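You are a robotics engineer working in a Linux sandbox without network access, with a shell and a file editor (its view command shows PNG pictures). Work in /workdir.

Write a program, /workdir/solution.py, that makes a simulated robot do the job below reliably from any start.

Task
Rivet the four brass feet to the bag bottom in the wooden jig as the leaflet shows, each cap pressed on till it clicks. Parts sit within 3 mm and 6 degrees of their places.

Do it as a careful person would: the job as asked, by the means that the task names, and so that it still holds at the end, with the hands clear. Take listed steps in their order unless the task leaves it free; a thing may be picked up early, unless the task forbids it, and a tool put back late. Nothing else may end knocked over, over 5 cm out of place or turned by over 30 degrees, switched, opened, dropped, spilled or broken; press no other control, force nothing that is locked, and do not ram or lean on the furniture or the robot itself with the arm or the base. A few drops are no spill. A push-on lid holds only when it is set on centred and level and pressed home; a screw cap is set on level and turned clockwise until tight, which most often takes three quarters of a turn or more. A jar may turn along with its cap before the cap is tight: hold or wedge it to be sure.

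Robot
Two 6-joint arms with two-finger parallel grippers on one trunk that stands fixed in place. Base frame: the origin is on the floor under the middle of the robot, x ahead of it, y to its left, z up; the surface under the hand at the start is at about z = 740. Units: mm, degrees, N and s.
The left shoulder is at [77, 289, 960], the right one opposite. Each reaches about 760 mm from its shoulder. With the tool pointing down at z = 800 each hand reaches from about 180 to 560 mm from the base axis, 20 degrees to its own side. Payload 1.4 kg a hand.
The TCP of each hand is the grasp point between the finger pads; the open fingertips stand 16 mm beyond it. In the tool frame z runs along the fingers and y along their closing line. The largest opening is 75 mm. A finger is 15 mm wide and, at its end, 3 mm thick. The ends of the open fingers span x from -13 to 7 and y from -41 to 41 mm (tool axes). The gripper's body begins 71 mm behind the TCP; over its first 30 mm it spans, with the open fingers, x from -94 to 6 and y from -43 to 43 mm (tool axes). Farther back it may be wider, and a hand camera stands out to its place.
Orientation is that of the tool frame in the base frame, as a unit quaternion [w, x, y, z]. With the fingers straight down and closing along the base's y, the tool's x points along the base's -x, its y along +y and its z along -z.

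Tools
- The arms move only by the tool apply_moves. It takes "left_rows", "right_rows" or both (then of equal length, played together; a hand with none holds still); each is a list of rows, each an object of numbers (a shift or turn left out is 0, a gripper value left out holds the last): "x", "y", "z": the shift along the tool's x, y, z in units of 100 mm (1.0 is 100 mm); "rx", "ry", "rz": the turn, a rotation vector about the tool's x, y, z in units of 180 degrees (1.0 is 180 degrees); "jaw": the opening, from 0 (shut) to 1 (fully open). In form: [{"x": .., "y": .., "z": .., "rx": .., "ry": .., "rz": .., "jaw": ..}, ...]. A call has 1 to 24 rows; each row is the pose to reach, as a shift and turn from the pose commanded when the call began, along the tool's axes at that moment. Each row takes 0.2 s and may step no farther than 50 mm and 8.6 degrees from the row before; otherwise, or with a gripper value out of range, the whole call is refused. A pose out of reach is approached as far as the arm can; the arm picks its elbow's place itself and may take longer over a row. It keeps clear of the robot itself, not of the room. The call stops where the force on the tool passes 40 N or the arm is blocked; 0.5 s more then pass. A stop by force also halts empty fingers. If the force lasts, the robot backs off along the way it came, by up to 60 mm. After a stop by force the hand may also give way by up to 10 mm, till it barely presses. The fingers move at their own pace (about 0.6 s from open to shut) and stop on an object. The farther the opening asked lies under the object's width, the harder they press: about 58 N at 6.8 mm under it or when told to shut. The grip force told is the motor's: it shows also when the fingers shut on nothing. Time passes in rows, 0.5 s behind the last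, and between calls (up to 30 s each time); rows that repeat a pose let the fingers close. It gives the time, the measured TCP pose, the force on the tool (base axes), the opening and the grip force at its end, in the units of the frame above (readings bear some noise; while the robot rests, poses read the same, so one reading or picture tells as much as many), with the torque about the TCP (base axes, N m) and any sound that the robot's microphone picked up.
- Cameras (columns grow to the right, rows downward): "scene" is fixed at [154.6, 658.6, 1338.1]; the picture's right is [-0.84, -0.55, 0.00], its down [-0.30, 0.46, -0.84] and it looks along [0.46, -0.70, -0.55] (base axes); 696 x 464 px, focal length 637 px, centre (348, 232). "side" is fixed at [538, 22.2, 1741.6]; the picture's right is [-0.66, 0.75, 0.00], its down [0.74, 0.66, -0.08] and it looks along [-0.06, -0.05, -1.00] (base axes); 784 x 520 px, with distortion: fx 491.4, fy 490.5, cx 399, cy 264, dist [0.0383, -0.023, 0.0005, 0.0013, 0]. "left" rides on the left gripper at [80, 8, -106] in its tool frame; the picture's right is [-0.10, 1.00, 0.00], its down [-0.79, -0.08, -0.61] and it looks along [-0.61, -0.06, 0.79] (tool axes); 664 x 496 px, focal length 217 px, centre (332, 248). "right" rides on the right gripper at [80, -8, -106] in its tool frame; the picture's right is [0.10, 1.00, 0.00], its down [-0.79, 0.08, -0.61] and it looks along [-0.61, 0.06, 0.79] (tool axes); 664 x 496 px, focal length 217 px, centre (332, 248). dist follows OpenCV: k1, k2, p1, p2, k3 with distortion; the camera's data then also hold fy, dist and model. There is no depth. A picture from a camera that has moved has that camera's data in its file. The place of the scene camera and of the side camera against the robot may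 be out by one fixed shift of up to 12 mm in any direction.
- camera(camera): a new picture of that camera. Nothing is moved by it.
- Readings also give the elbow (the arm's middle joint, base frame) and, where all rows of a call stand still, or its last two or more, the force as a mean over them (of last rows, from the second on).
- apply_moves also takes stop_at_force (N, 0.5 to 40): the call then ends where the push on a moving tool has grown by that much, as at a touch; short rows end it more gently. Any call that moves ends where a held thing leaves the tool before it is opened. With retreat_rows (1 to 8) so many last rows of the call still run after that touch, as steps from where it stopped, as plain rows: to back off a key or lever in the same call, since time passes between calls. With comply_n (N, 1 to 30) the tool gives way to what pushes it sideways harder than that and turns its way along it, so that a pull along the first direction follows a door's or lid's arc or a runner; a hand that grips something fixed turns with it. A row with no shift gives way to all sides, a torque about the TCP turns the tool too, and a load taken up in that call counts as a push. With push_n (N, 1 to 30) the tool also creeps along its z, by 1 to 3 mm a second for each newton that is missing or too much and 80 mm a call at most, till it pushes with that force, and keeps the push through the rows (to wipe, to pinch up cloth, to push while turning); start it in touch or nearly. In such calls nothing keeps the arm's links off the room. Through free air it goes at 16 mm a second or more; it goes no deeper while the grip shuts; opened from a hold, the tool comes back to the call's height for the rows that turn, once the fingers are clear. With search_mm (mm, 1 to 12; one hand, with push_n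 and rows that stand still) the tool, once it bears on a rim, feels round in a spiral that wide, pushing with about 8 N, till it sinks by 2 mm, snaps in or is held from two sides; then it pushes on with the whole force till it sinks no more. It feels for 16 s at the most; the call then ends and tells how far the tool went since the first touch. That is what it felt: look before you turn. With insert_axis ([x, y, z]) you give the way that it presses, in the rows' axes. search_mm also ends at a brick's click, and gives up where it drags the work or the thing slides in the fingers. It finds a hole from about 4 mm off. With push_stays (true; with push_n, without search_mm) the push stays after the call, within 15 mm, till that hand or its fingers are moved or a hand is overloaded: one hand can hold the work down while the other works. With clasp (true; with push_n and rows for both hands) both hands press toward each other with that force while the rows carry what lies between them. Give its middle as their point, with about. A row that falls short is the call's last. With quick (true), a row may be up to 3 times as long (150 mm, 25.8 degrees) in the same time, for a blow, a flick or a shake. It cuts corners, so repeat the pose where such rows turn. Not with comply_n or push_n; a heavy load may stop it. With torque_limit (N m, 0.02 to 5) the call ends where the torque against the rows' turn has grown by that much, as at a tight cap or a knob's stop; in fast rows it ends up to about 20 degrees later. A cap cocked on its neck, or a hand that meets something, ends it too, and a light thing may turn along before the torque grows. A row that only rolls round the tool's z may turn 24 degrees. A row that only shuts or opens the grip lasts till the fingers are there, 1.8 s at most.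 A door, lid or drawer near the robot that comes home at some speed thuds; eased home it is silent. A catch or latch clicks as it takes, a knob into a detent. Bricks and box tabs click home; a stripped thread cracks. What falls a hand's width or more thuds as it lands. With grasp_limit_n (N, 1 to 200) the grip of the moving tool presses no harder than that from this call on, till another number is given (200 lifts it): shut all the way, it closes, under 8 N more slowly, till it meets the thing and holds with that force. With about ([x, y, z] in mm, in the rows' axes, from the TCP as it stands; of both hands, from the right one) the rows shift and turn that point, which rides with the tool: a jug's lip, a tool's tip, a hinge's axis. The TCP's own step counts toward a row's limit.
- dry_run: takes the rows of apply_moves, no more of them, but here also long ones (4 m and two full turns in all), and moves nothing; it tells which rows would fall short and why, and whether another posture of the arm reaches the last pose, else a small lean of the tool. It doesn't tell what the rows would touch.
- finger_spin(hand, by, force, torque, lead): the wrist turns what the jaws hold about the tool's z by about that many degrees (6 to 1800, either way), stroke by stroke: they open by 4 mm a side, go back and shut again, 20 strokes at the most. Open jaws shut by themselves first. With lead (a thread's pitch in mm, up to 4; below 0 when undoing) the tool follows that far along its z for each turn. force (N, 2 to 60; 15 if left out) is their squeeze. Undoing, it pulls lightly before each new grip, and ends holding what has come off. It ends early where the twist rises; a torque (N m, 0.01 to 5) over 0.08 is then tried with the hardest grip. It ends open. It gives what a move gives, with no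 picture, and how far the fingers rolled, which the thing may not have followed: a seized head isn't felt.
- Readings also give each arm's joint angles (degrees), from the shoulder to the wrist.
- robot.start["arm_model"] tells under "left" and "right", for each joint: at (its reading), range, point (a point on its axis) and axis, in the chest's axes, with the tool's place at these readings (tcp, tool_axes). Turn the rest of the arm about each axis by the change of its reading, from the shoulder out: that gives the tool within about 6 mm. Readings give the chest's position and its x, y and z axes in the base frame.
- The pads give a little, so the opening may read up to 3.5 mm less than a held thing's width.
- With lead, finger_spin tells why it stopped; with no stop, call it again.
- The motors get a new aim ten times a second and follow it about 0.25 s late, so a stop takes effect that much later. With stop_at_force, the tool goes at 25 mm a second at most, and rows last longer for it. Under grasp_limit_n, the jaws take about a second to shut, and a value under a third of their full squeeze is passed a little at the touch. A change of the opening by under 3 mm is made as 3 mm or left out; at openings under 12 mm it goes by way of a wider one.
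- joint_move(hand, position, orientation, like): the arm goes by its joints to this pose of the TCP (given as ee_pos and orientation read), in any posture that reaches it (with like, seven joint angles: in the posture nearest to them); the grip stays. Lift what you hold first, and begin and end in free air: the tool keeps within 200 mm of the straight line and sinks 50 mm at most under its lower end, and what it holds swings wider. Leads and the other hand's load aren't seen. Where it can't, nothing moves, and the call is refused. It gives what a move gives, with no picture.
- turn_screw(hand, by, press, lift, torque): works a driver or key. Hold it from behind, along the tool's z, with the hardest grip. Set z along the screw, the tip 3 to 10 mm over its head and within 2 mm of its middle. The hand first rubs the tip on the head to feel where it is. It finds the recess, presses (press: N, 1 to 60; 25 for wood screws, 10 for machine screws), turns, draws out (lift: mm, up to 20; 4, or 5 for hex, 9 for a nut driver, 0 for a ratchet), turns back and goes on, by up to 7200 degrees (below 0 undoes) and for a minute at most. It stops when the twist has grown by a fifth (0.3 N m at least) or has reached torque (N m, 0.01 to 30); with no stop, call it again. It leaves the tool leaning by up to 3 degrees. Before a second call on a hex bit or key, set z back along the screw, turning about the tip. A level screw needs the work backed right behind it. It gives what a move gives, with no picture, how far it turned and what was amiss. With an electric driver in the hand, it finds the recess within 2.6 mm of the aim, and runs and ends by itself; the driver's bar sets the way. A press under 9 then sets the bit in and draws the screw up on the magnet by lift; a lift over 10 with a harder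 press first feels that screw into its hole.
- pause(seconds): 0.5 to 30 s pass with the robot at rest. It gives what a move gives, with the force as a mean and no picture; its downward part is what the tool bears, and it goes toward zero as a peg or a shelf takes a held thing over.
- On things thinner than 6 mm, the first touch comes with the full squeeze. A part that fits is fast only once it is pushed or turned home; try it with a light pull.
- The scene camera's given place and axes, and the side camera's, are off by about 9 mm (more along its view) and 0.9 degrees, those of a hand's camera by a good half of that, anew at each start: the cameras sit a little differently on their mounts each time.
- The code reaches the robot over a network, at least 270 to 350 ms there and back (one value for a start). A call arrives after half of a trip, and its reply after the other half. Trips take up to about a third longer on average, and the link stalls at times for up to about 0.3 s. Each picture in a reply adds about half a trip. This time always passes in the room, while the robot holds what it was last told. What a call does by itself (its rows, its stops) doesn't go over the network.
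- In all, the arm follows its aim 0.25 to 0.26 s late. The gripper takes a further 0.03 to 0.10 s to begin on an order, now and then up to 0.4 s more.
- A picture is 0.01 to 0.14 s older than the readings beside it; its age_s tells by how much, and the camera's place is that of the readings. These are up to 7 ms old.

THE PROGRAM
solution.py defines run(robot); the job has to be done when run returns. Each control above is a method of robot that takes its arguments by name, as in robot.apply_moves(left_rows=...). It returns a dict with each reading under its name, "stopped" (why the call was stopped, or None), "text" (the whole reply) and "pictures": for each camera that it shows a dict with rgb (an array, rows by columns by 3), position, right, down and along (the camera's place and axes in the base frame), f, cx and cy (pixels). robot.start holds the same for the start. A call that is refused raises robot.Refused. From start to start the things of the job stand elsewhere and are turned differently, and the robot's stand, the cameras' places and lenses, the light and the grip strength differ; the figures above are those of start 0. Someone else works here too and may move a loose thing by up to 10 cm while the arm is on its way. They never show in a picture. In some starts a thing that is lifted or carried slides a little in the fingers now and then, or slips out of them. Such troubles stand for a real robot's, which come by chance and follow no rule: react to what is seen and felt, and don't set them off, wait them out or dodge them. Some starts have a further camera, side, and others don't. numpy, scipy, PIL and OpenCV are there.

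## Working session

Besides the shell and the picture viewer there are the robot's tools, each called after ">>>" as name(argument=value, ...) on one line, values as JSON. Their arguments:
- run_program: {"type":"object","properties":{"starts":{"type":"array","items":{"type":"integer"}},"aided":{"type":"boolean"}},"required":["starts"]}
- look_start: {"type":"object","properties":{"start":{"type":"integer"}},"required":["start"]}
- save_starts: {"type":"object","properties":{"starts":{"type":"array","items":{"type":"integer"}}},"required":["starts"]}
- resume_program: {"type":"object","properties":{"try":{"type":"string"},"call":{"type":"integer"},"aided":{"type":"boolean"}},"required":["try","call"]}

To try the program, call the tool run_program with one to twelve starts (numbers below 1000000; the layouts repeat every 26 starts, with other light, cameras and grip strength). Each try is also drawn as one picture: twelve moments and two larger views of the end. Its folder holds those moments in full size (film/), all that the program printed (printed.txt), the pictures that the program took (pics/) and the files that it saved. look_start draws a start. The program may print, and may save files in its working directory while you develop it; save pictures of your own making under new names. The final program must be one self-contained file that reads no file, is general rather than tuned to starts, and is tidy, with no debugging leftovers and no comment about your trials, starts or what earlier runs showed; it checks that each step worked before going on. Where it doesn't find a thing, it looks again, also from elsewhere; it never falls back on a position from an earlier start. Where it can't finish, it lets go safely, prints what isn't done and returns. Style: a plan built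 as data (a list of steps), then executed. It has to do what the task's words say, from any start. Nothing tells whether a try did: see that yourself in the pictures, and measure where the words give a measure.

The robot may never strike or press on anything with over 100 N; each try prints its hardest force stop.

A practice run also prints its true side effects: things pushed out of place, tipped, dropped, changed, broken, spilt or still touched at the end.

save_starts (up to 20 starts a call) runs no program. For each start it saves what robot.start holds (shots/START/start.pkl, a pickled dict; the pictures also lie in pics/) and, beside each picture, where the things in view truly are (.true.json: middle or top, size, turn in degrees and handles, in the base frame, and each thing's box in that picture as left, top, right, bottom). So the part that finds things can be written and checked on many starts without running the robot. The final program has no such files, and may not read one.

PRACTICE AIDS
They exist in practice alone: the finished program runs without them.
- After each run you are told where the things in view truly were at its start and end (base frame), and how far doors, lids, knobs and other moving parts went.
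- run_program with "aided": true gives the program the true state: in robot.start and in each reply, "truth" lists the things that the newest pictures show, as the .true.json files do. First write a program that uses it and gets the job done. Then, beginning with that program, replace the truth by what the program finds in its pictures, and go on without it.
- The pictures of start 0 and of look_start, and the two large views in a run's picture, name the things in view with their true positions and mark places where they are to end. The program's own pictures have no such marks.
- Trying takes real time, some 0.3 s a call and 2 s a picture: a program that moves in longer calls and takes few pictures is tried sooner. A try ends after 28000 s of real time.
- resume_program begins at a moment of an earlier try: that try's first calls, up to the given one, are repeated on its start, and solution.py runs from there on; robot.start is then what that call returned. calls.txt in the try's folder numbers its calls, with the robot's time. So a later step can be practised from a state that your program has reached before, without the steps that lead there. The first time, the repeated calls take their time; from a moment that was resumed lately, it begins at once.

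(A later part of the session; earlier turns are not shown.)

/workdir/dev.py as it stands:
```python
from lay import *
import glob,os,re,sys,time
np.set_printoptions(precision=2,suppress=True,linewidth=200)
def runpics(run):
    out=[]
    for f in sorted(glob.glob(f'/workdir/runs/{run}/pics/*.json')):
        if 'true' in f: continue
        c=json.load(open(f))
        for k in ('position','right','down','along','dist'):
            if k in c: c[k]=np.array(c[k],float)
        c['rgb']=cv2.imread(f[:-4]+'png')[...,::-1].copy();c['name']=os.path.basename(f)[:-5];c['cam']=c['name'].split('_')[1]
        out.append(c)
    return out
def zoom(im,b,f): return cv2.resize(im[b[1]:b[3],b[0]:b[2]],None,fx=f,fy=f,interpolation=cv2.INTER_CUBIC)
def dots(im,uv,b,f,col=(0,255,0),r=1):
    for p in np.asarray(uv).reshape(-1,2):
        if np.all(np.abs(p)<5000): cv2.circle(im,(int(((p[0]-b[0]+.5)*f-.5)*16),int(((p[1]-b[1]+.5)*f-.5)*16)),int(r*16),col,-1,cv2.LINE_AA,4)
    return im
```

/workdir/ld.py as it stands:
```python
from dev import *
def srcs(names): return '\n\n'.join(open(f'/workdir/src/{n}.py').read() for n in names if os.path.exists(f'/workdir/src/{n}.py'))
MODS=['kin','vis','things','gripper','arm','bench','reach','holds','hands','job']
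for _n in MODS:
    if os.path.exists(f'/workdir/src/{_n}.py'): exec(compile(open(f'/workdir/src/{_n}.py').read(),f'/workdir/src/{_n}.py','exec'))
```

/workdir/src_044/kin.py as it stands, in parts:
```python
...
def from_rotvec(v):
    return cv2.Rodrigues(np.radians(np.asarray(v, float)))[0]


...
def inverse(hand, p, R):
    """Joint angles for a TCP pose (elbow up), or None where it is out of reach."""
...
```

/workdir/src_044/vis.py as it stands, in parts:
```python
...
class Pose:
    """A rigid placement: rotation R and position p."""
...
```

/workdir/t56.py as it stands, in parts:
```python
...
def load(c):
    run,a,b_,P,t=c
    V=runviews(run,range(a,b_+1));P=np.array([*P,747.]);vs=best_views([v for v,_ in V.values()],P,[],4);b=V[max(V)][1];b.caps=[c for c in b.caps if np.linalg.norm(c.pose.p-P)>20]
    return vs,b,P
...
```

View /workdir/v/m.png

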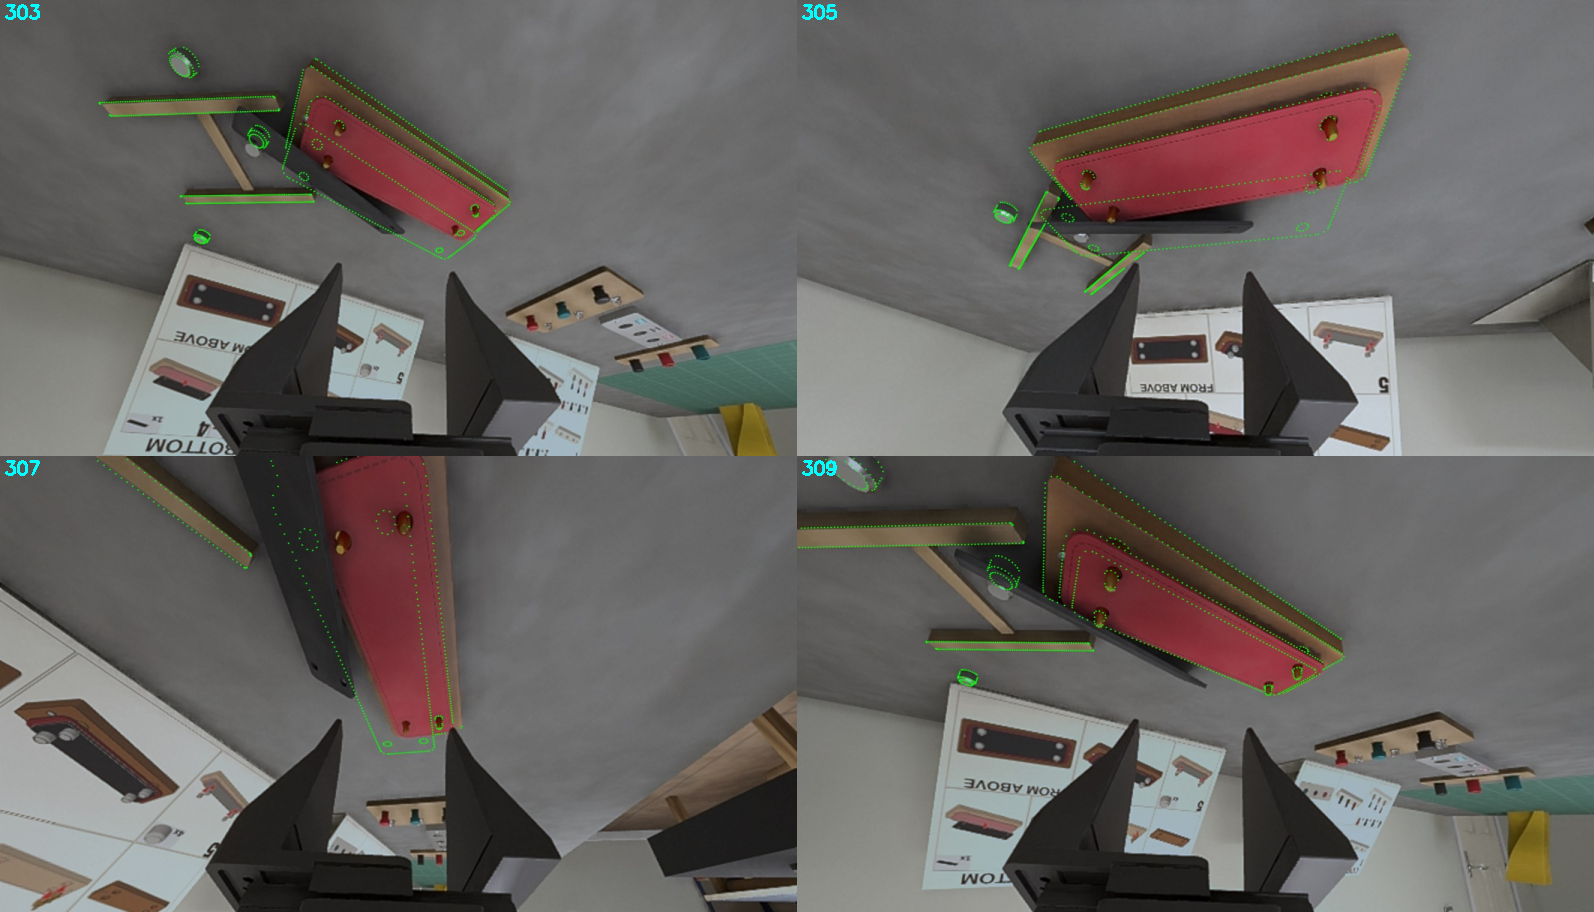

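```bash
cd /workdir; sed -n '255,273p;314,345p;401,418p' runs/045_start118/log.txt | cut -c1-230; sed -n 1,70p src/bench.py
```

```text
 TAKE right red panel at [626.  -6. 754.] cost 8.1 lean-25 roll3 yaw-89 grip [74.5 -0.1 49.7] q [ 11.  75.  41.  51.  67. 107.]
    cam [-0.33 -0.03 -0.44 -0.23  0.12 -0.07] share 0.45 n166
  look #148 
    fit red panel [629.6  -5.8 754. ] d[ 3.99  0.58  0.   -0.   -0.   -0.36] share 0.70 n143
  glide #149 t304 F[-1. -1.  1.] w74.9 g0 to [627.  -94.3 781.6] err [ 0.78  0.43 -0.29  0.05 -0.46  0.18]
  look #150 
    fit red panel [631.   -6.4 754. ] d[ 1.35 -0.64  0.   -0.   -0.   -0.08] share 0.67 n135
  glide #151 t306 F[-4. -1.  1.] w74.9 g0 to [629.  -94.9 767.6] err [-1.03  0.18 -2.54 -0.11  0.27 -0.07]
  glide #152 t308 F[-2.  0.  0.] w74.9 g0 to [629.  -94.9 767.6] err [ 1.95  0.61  4.62 -0.   -0.45  0.03]
  glide #153 t309 F[2. 0. 0.] w74.9 g0 to [629.  -94.9 767.6] err [-3.38 -0.51 -7.08 -0.04  0.68 -0.05]
  glide #154 t311 F[ 1. -0. -1.] w74.9 g0 to [629.  -94.9 767.6] err [-0.58  0.34 -1.79  0.14  0.21  0.01]
  CALL #155 t313 F[-4. -1.  1.] w57.2 g14 {'grasp_limit_n': 15.0} [] [615.3, -84.6, 774.4]
    cam [ 0.22 -0.52 -0.21 -0.35  0.07 -0.13] share 0.41 n200
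  look #156 
    fit red panel [630.9  -7.4 753.9] d[ 0.62  0.27  0.   -0.   -0.   -0.43] share 0.38 n117
 CALL #157 t317 F[-5. -1.  1.] w30.6 g0 {} ['stopped in row 5 (right hand): the held thing left the tool; the commanded pose is now the measured one'] [617.0, -85.5, 799.9]
 !! play Lost('the red panel is not where it was')
 !! glide Lost('the red panel is not where it was')
 RECOVER #157 Lost('the red panel is not where it was')
 PUT red panel at [519.6 -38.1 779.2]
    cam [-0.12 -0.02 -0.02 -0.    0.01 -0.01] share 1.00 n56
  look #192 anchored
    fit red panel [520.6 -41.  796.8] d[-0.05 -0.17  0.09  0.27 -0.    0.08] share 0.95 n129
    load at [520.6 -41.  796.8] tilt 0.2 grip [67.14 -1.07 63.02]
  glide #193 t421 F[ 0.  0. -1.] w57.2 g13 to [ 523.9 -129.2  799.3] err [-0.25 -0.78 -1.84 -0.2   0.1  -0.21]
    cam [ 0.35 -0.14  0.01 -0.02 -0.02 -0.06] share 1.00 n54
  look #194 anchored
    fit red panel [520.3 -39.7 783.7] d[ 0.01 -0.05  0.12 -0.04 -0.05 -0.02] share 0.98 n129
    load at [520.3 -39.7 783.7] tilt 0.2 grip [67.16 -1.05 62.89]
  glide #195 t423 F[-0.  1.  1.] w57.2 g12 to [ 524.  -129.1  789.6] err [ 3.7   0.72  5.25  0.27 -0.52 -0.1 ]
    cam [ 0.05 -0.05 -0.02 -0.01 -0.   -0.03] share 1.00 n54
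  look #196 anchored
    fit red panel [524.1 -37.9 782. ] d[ 0.01 -0.04  0.12  0.1   0.03  0.02] share 0.96 n129
    load at [524.1 -37.9 782. ] tilt 0.7 grip [67.19 -1.03 62.77]
 TAKE right red panel at [520. -38. 779.] cost 2.5 lean15 roll-0 yaw93 grip [ 1.5  0.  15.7] q [ 32.  62.  51.  55.  78. -56.]
    cam [ 0.08 -0.01  0.4  -0.03 -0.04 -0.01] share 0.77 n142
  look #201 
    fit red panel [522.8 -37.5 779.2] d[ 3.25  0.68  0.    0.    0.   -1.02] share 0.91 n191
  glide #202 t438 F[4. 3. 0.] w74.9 g0 to [522.9 -40.1 808.8] err [ 0.62  4.06  0.97  0.37 -0.2   0.02]
  look #203 
    fit red panel [523.2 -38.8 779.2] d[ 0.34 -1.31  0.    0.    0.   -0.18] share 0.91 n181
  glide #204 t441 F[-0.  1.  1.] w74.9 g0 to [523.3 -41.4 794.8] err [-1.11  0.74 -1.65  0.13  0.21  0.04]
  glide #205 t442 F[-0. -1. -0.] w74.9 g0 to [523.3 -41.4 794.8] err [ 2.86  1.9   5.59  0.42 -0.47  0.05]
  glide #206 t443 F[1. 0. 0.] w74.9 g0 to [523.3 -41.4 794.8] err [ 0.54  0.77  2.4   0.33 -0.24 -0.02]
  glide #207 t445 F[-2. -1. -0.] w74.9 g0 to [523.3 -41.4 794.8] err [ 2.01  0.83  2.97  0.01 -0.41  0.13]
  CALL #208 t446 F[-3. -2.  1.] w56.9 g0 {'grasp_limit_n': 15.0} [] [517.4, -21.3, 806.3]
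  CALL #209 t448 F[-4. -2.  0.] w27.0 g0 {'grasp_limit_n': 15.0} [] [518.1, -21.0, 808.7]
  CALL #210 t450 F[4. 3. 0.] w0.0 g0 {'grasp_limit_n': 15.0} [] [520.6, -20.4, 813.2]
  !! take Lost('the red panel is not where it was')
 RECOVER #210 Lost('the red panel is not where it was')
  CALL #214 t456 F[2. 1. 1.] w20.9 g0 {'position': [314.0, 452.1, 928.5]} [] [313.6, 452.3, 928.7]
 SLIDE to [ -60. -180.    0.    0.    0.  -54.]
  TAKE right rest at [671.  -7. 754.] cost 4.0 lean30 roll-0 yaw-0 grip [-55.5  45.   40.1] q [ 29.  67.  52.  31. 106.  30.]
     cam [ 0.35 -0.22  0.41 -0.01 -0.05 -0.03] share 0.40 n5
   look #251 
     fit rest [659.   -7.7 754. ] d[-11.97  -1.09  -0.    -0.    -0.     0.  ] share 0.85 n220
   glide #252 t542 F[-2. -0. -0.] w29.5 g0 to [590.5 -52.1 775. ] err [-1.29  0.24  1.99  0.2  -0.15  0.08]
   look #253 
     fit rest [670.1  -6.3 754. ] d[11.02  1.35  0.    0.    0.    0.08] share 0.96 n200
   glide #254 t544 F[-1. -1. -1.] w29.5 g0 to [601.6 -50.9 761. ] err [ 0.74  0.17  0.87  0.31 -0.6  -0.13]
   CALL #255 t547 F[4. 2. 1.] w9.0 g36 {'grasp_limit_n': 40.0} [] [592.5, -33.6, 771.5]
     cam [0. 0. 0. 0. 0. 0.] share 0.00 n0
   look #256 
     fit rest [670.1  -6.7 753. ] d[ 0.16  0.14  0.    0.    0.   -0.41] share 0.98 n115
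  glide #259 t560 F[-0. -0. -0.] w9.0 g36 to [ 534.  -158.   762.2] err [-2.22 -0.1  -0.46 -0.03  0.69  0.29]
    cam [ 0.09  0.48  0.18  0.13 -0.03 -0.  ] share 1.00 n128
  look #263 anchored
    fit rest [ 608.4 -186.5  754. ] d[-0.04 -0.07 -0.   -0.    0.    0.37] share 0.96 n223
    fit stiffener [ 632.1 -219.7  755.2] d[-1.    0.28 -0.    0.    0.   -0.05] share 0.92 n180
REST_Z = TABLE_Z + 14.0
PERCH = Pose((9.0, 0.0, Foot.seat_height + Foot.height))
CELL = 2.0
MAP = np.stack(np.meshgrid(np.arange(210.0, 830.0, CELL), np.arange(-540.0, 540.0, CELL), [TABLE_Z + 7.0], indexing="ij"), axis=-1)[:, :, 0]


def lying(shift, turn=1e-3):
    """The spread of the pose of a thing that lies flat at a known height."""
    return shift, shift, 1e-3, 1e-3, 1e-3, turn


def find_flat(views, thing, near, others, reach, turn):
    """Looks for a long flat thing within reach and turn of a pose; gives its pose, the share of edges met and their number."""
    poses = [near.moved(turn=UP * angle) for angle in np.arange(-turn, turn + 0.1, 4.0)]
    rough, _ = best_pose(views, thing, poses, grid(reach, 3.0), 2.0)
    return fit_thing(views, thing, rough, others, lying(5.0, 4.0), (6, 4, 3, 2))


def from_above(view, things=(), height=0.0):
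    """The view's colours on the map of the table, or so far above it, and where it shows the map well."""
    uv = view.project(MAP + UP * height)
    sight = view.pose.p - MAP
    distance = np.linalg.norm(sight, axis=2)
    seen = view.sees(uv) & (sight[..., 2] > 0.45 * distance) & (distance < 520.0)
    covered = view.outline_mask([thing.pose(slab.corners()) for thing in things for slab in thing.slabs], 3)
    return view.sample(uv), seen & (view.sample(uv, covered) == 0)


def by_colour(views, plate):
    """Roughly where a plate lies, however it is turned: the place that has the most of its colour."""
    layers = [from_above(view, height=14.0) for view in views]
    share = sum(plate.has_colour(colours) * seen for colours, seen in layers) / (sum(seen for _, seen in layers) + 0.5)
    finds = []
    for yaw in range(-180, 0, 4):
        gaps = plate.distance(MAP[:131, :131] - MAP[65, 65] + UP, flat_pose(0.0, 0.0, 0.0, yaw))
        scores = cv2.filter2D(share, -1, (gaps < 0.0) - 0.5 * ((gaps > 6.0) & (gaps < 20.0)), borderType=cv2.BORDER_CONSTANT)
        finds.append((scores.max(), flat_pose(*MAP.reshape(-1, 3)[scores.argmax()] + 14.0 * UP, yaw)))
    return max(finds, key=lambda find: find[0])[1]


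def patches(mask, least_area):
    """The map points of each large patch of a mask."""
    mask = cv2.morphologyEx(mask.astype(np.uint8), cv2.MORPH_OPEN, np.ones((3, 3), np.uint8))
    mask = cv2.morphologyEx(cv2.morphologyEx(mask, cv2.MORPH_CLOSE, np.ones((7, 7), np.uint8)), cv2.MORPH_OPEN, np.ones((11, 11), np.uint8))
    count, labels, stats, _ = cv2.connectedComponentsWithStats(mask)
    return [MAP[labels == k] for k in range(1, count) if stats[k, cv2.CC_STAT_AREA] * CELL ** 2 > least_area]


def leaflet_behind(points):
    """A standing sheet that leans back from the near edge of a white patch."""
    ys = np.unique(points[:, 1])
    xs = np.array([points[points[:, 1] == y, 0].min() for y in ys])
    half = len(ys) // 2
    slope = np.clip(np.median((xs[half:2 * half] - xs[:half]) / (ys[half:2 * half] - ys[:half])), -0.2, 0.2)
    x0 = np.median(xs - slope * ys)
    along = ys[xs - slope * ys - x0 < 12.0]
    y = (along.min() + along.max()) / 2
    R = rot(UP, -math.degrees(math.atan(slope))) @ rot([0, 1, 0], 25.0)
    return Thing(Pose((x0 + slope * y, y, TABLE_Z + 3.0), R), (Slab(40.0, np.ptp(along) + 10.0, 1.0, 0.0, 300.0, x=20.0),))


def block_at(points):
    """A low wooden block over a patch, with room for whatever stands on it."""
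    (x, y), (length, width), angle = cv2.minAreaRect(points[:, :2].astype(np.float32))
    inner = Slab(max(length - 46.0, 10.0), max(width - 46.0, 10.0), 4.0, 0.0, 42.0)
    return Thing(flat_pose(x, y, TABLE_Z, angle), (Slab(length, width, 4.0, 0.0, 13.0), inner))


def odd_spots(views, things):
    """Places where something small stands out from the bare table, the plainest first, each with how brassy it is."""
```

```bash
cd /workdir; cat > t80.py <<'EOF'
from ld import *
import sys
np.set_printoptions(precision=2,suppress=True,linewidth=200)
def rows(run,hand):
    W=pickle.load(open(f'runs/{run}/wrench.pkl','rb'))
    out=[];prev=None
    for n,name,k,rep,aims,lr,rr in W:
        rd=Pose(rep[hand+'_ee_pos'],Rotation.from_quat(np.roll(rep[hand+'_orientation'],-1)).as_matrix())
        q=inverse(hand,rd.p,rd.R)
        r=lr if hand=='left' else rr
        if name=='apply_moves' and r!=0:
            a=[Pose(p,R) for h,p,R in aims if h==hand][0]
            aim=a@Pose(np.array([r['x'],r['y'],r['z']])*100,from_rotvec(np.array([r['rx'],r['ry'],r['rz']])*180))
            qa=inverse(hand,aim.p,aim.R)
            if q is not None and qa is not None and prev is not None: out.append((n,q,qa,prev,rd.p,rep[hand+'_ft_force'],k))
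        prev=q
    return out
if __name__=='__main__':
    run,hand,a,b=sys.argv[1],sys.argv[2],int(sys.argv[3]),int(sys.argv[4])
    for n,q,qa,prev,p,F,k in rows(run,hand):
        if a<=n<=b: print(n,'q',q[1:4].round(1),'moved',(q-prev)[:4],'q-aim',(q-qa)[:5],'z',p[2],F)
EOF
python t80.py 045_start118 right 146 212
```

```text
147 q [70.5 42.1 53.6] moved [ 40.1   71.35 -73.9   -7.6 ] q-aim [ 0.04 -1.2   1.91 -1.05  0.36] z 807.0 [-2.2, -0.2, -0.1]
149 q [74.4 38.9 52.9] moved [-0.19  3.88 -3.2  -0.71] q-aim [-0.02 -0.81  1.1  -0.85  0.14] z 787.2 [-1.4, -1.0, 0.9]
151 q [76.9 37.5 52.4] moved [-0.1   2.46 -1.38 -0.44] q-aim [ 0.03 -0.56  1.05 -0.42  0.18] z 770.8 [-4.0, -1.2, 1.4]
152 q [76.5 36.6 52.9] moved [-0.03 -0.33 -0.89  0.5 ] q-aim [ 0.03 -0.04  0.22 -0.03  0.31] z 778.2 [-2.0, 0.2, 0.4]
153 q [76.8 38.6 51.7] moved [-0.04  0.3   2.   -1.17] q-aim [-0.   -0.38  1.52 -1.    0.11] z 766.1 [2.2, 0.0, 0.3]
154 q [77.  37.3 52.5] moved [-0.01  0.12 -1.36  0.71] q-aim [-0.01  0.13  0.73 -0.48 -0.17] z 771.6 [0.8, -0.1, -0.9]
155 q [76.5 37.7 52.2] moved [ 0.1  -0.45  0.44 -0.22] q-aim [ 0.09 -0.65  1.05 -0.64 -0.24] z 774.4 [-4.3, -1.2, 0.8]
157 q [74.8 35.4 56.1] moved [-0.14 -1.7  -2.34  3.83] q-aim [ 0.02  0.51 -0.63  0.42 -0.03] z 799.9 [-4.9, -0.9, 0.8]
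158 q [74.8 35.5 56. ] moved [ 0.07 -0.01  0.14 -0.07] q-aim [ 0.06 -0.2   0.75 -0.49  0.14] z 799.1 [1.9, 0.3, 0.4]
159 q [69.5 39.1 57.9] moved [ 0.08 -5.28  3.56  1.86] q-aim [ 0.06 -0.1   0.8  -0.45 -0.03] z 829.7 [1.9, -0.3, -0.9]
160 q [68.7 35.3 62.1] moved [ 0.07 -0.78 -3.75  4.23] q-aim [ 0.07  0.1   0.2  -0.11 -0.01] z 853.3 [2.4, 0.7, -0.3]
163 q [48.3 52.5 45.4] moved [ 19.38 -20.56  17.35 -16.95] q-aim [-0.05  0.51 -0.23  0.21 -0.26] z 924.9 [1.1, 1.4, 0.1]
165 q [60.3 46.9 36.4] moved [ 5.49 11.98 -5.62 -9.02] q-aim [-0.08 -0.64  0.4   0.13 -0.3 ] z 866.0 [-3.9, -3.4, -1.1]
167 q [55.8 58.3 28.7] moved [-15.84  -4.41  11.39  -7.68] q-aim [ 0.2   0.32 -0.26  0.27  0.45] z 859.0 [-1.5, -0.5, -1.3]
169 q [54.7 54.7 31.2] moved [10.11 -1.17 -3.53  2.44] q-aim [-0.04 -0.05  0.89 -0.58  0.03] z 874.5 [2.2, 0.5, 0.3]
171 q [55.6 56.7 52.3] moved [-5.49  0.93  2.02 21.1 ] q-aim [-0.09 -0.24  0.19  0.04 -0.26] z 828.3 [-0.1, 0.3, 0.0]
173 q [53.8 59.8 48.7] moved [ 2.51 -1.77  3.02 -3.58] q-aim [-0.14  0.72 -0.31  0.1   0.26] z 830.5 [1.5, 0.3, 0.8]
175 q [ -0.5 115.6  61.3] moved [-55.83 -54.36  55.82  12.61] q-aim [ 0.1  -0.01  0.01  0.17  0.05] z 931.9 [0.3, 0.3, -0.5]
181 q [72.5 43.4 50. ] moved [ 37.19  73.14 -72.3  -11.3 ] q-aim [-0.13 -0.47  1.13 -0.83  0.17] z 804.6 [-1.0, -0.3, 0.2]
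183 q [75.5 41.3 48.8] moved [-0.02  3.   -2.12 -1.15] q-aim [-0.1  -0.67  1.31 -0.93 -0.17] z 787.9 [-1.5, -0.1, 0.0]
185 q [77.9 39.7 48.2] moved [-0.03  2.32 -1.61 -0.58] q-aim [-0.12 -0.39  0.58 -0.37 -0.17] z 774.2 [-1.0, -0.6, 0.0]
186 q [78.2 38.9 48.8] moved [ 0.12  0.33 -0.74  0.57] q-aim [ 0.06  0.2  -0.25  0.28 -0.05] z 774.4 [-5.4, 0.7, 0.0]
187 q [77.7 39.7 48.4] moved [-0.01 -0.47  0.75 -0.39] q-aim [-0.08 -0.59  1.24 -0.68  0.09] z 775.2 [-5.3, -1.1, 0.7]
189 q [75.6 39.4 51.2] moved [-0.14 -2.13 -0.28  2.78] q-aim [-0.09  0.42  0.72 -0.15 -0.04] z 794.8 [1.7, 1.2, -0.5]
191 q [47.2 90.9 30.3] moved [ -1.88 -28.43  51.49 -20.9 ] q-aim [-0.19  0.46  0.02  0.42  0.55] z 814.3 [0.6, -0.2, -0.1]
193 q [48.7 91.7 27.7] moved [ 0.34  1.53  0.82 -2.6 ] q-aim [-0.21 -0.33  0.43 -0.26  0.39] z 800.8 [0.2, 0.3, -0.6]
195 q [49.6 90.9 26.9] moved [ 0.03  0.97 -0.8  -0.74] q-aim [-0.18 -0.7  -0.12  0.24  0.11] z 798.3 [-0.5, 0.6, 1.0]
197 q [49.5 90.7 26.9] moved [-0.05 -0.11 -0.22 -0.01] q-aim [-0.08 -0.21  0.35 -0.07  0.22] z 800.0 [-0.6, -0.1, -0.8]
198 q [45.3 89.7 31.5] moved [-0.13 -4.24 -0.98  4.59] q-aim [-0.25  0.4  -0.38  0.14  0.09] z 833.9 [1.1, 0.6, 0.4]
199 q [55.2 56.4 55.1] moved [ 18.14   9.85 -33.35  23.55] q-aim [-0.13 -0.46  0.02 -0.   -0.27] z 838.6 [2.7, 1.8, -0.3]
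200 q [60.6 47.2 60.5] moved [ 7.25  5.43 -9.13  5.42] q-aim [ 0.06  0.06  0.63 -0.42  0.19] z 827.6 [0.9, 0.2, -0.2]
202 q [62.4 46.7 58.1] moved [-0.02  1.8  -0.57 -2.36] q-aim [ 0.33  0.21 -0.58 -0.08 -0.1 ] z 815.4 [4.0, 2.8, 0.5]
204 q [62.7 50.  55.1] moved [-0.45  0.26  3.31 -3.03] q-aim [ 0.16  0.05  0.43 -0.38 -0.21] z 798.5 [-0.1, 0.9, 1.0]
205 q [62.6 48.5 55.9] moved [-0.1  -0.1  -1.44  0.81] q-aim [ 0.05  0.39 -0.4   0.28 -0.34] z 806.0 [-0.4, -0.9, -0.1]
206 q [62.2 50.  55.1] moved [ 0.04 -0.4   1.49 -0.86] q-aim [-0.01 -0.19  0.5  -0.36 -0.23] z 802.7 [0.7, 0.2, 0.0]
207 q [62.7 48.9 55.7] moved [ 0.04  0.5  -1.12  0.67] q-aim [ 0.02 -0.06 -0.18  0.17 -0.1 ] z 803.3 [-1.7, -1.1, -0.3]
208 q [62.3 49.  55.4] moved [-0.14 -0.37  0.1  -0.31] q-aim [-0.11 -0.2   0.44 -0.4  -0.  ] z 806.3 [-3.1, -2.0, 0.9]
209 q [62.  49.1 55.3] moved [-0.07 -0.33  0.13 -0.1 ] q-aim [-0.04 -0.16  0.47 -0.19 -0.19] z 808.7 [-4.5, -1.9, 0.0]
210 q [61.9 48.3 55.7] moved [-0.04 -0.07 -0.83  0.43] q-aim [-0.01  0.1  -0.5   0.34  0.13] z 813.2 [3.7, 2.7, 0.1]
211 q [62.1 47.7 55.9] moved [ 0.06  0.24 -0.64  0.15] q-aim [ 0.09  0.42 -0.3   0.06  0.07] z 814.1 [1.3, -1.1, -0.4]
212 q [61.1 42.8 61.5] moved [ 0.15 -1.07 -4.9   5.59] q-aim [ 0.04  0.66 -0.08 -0.17  0.16] z 844.9 [0.2, 0.6, -0.4]
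```

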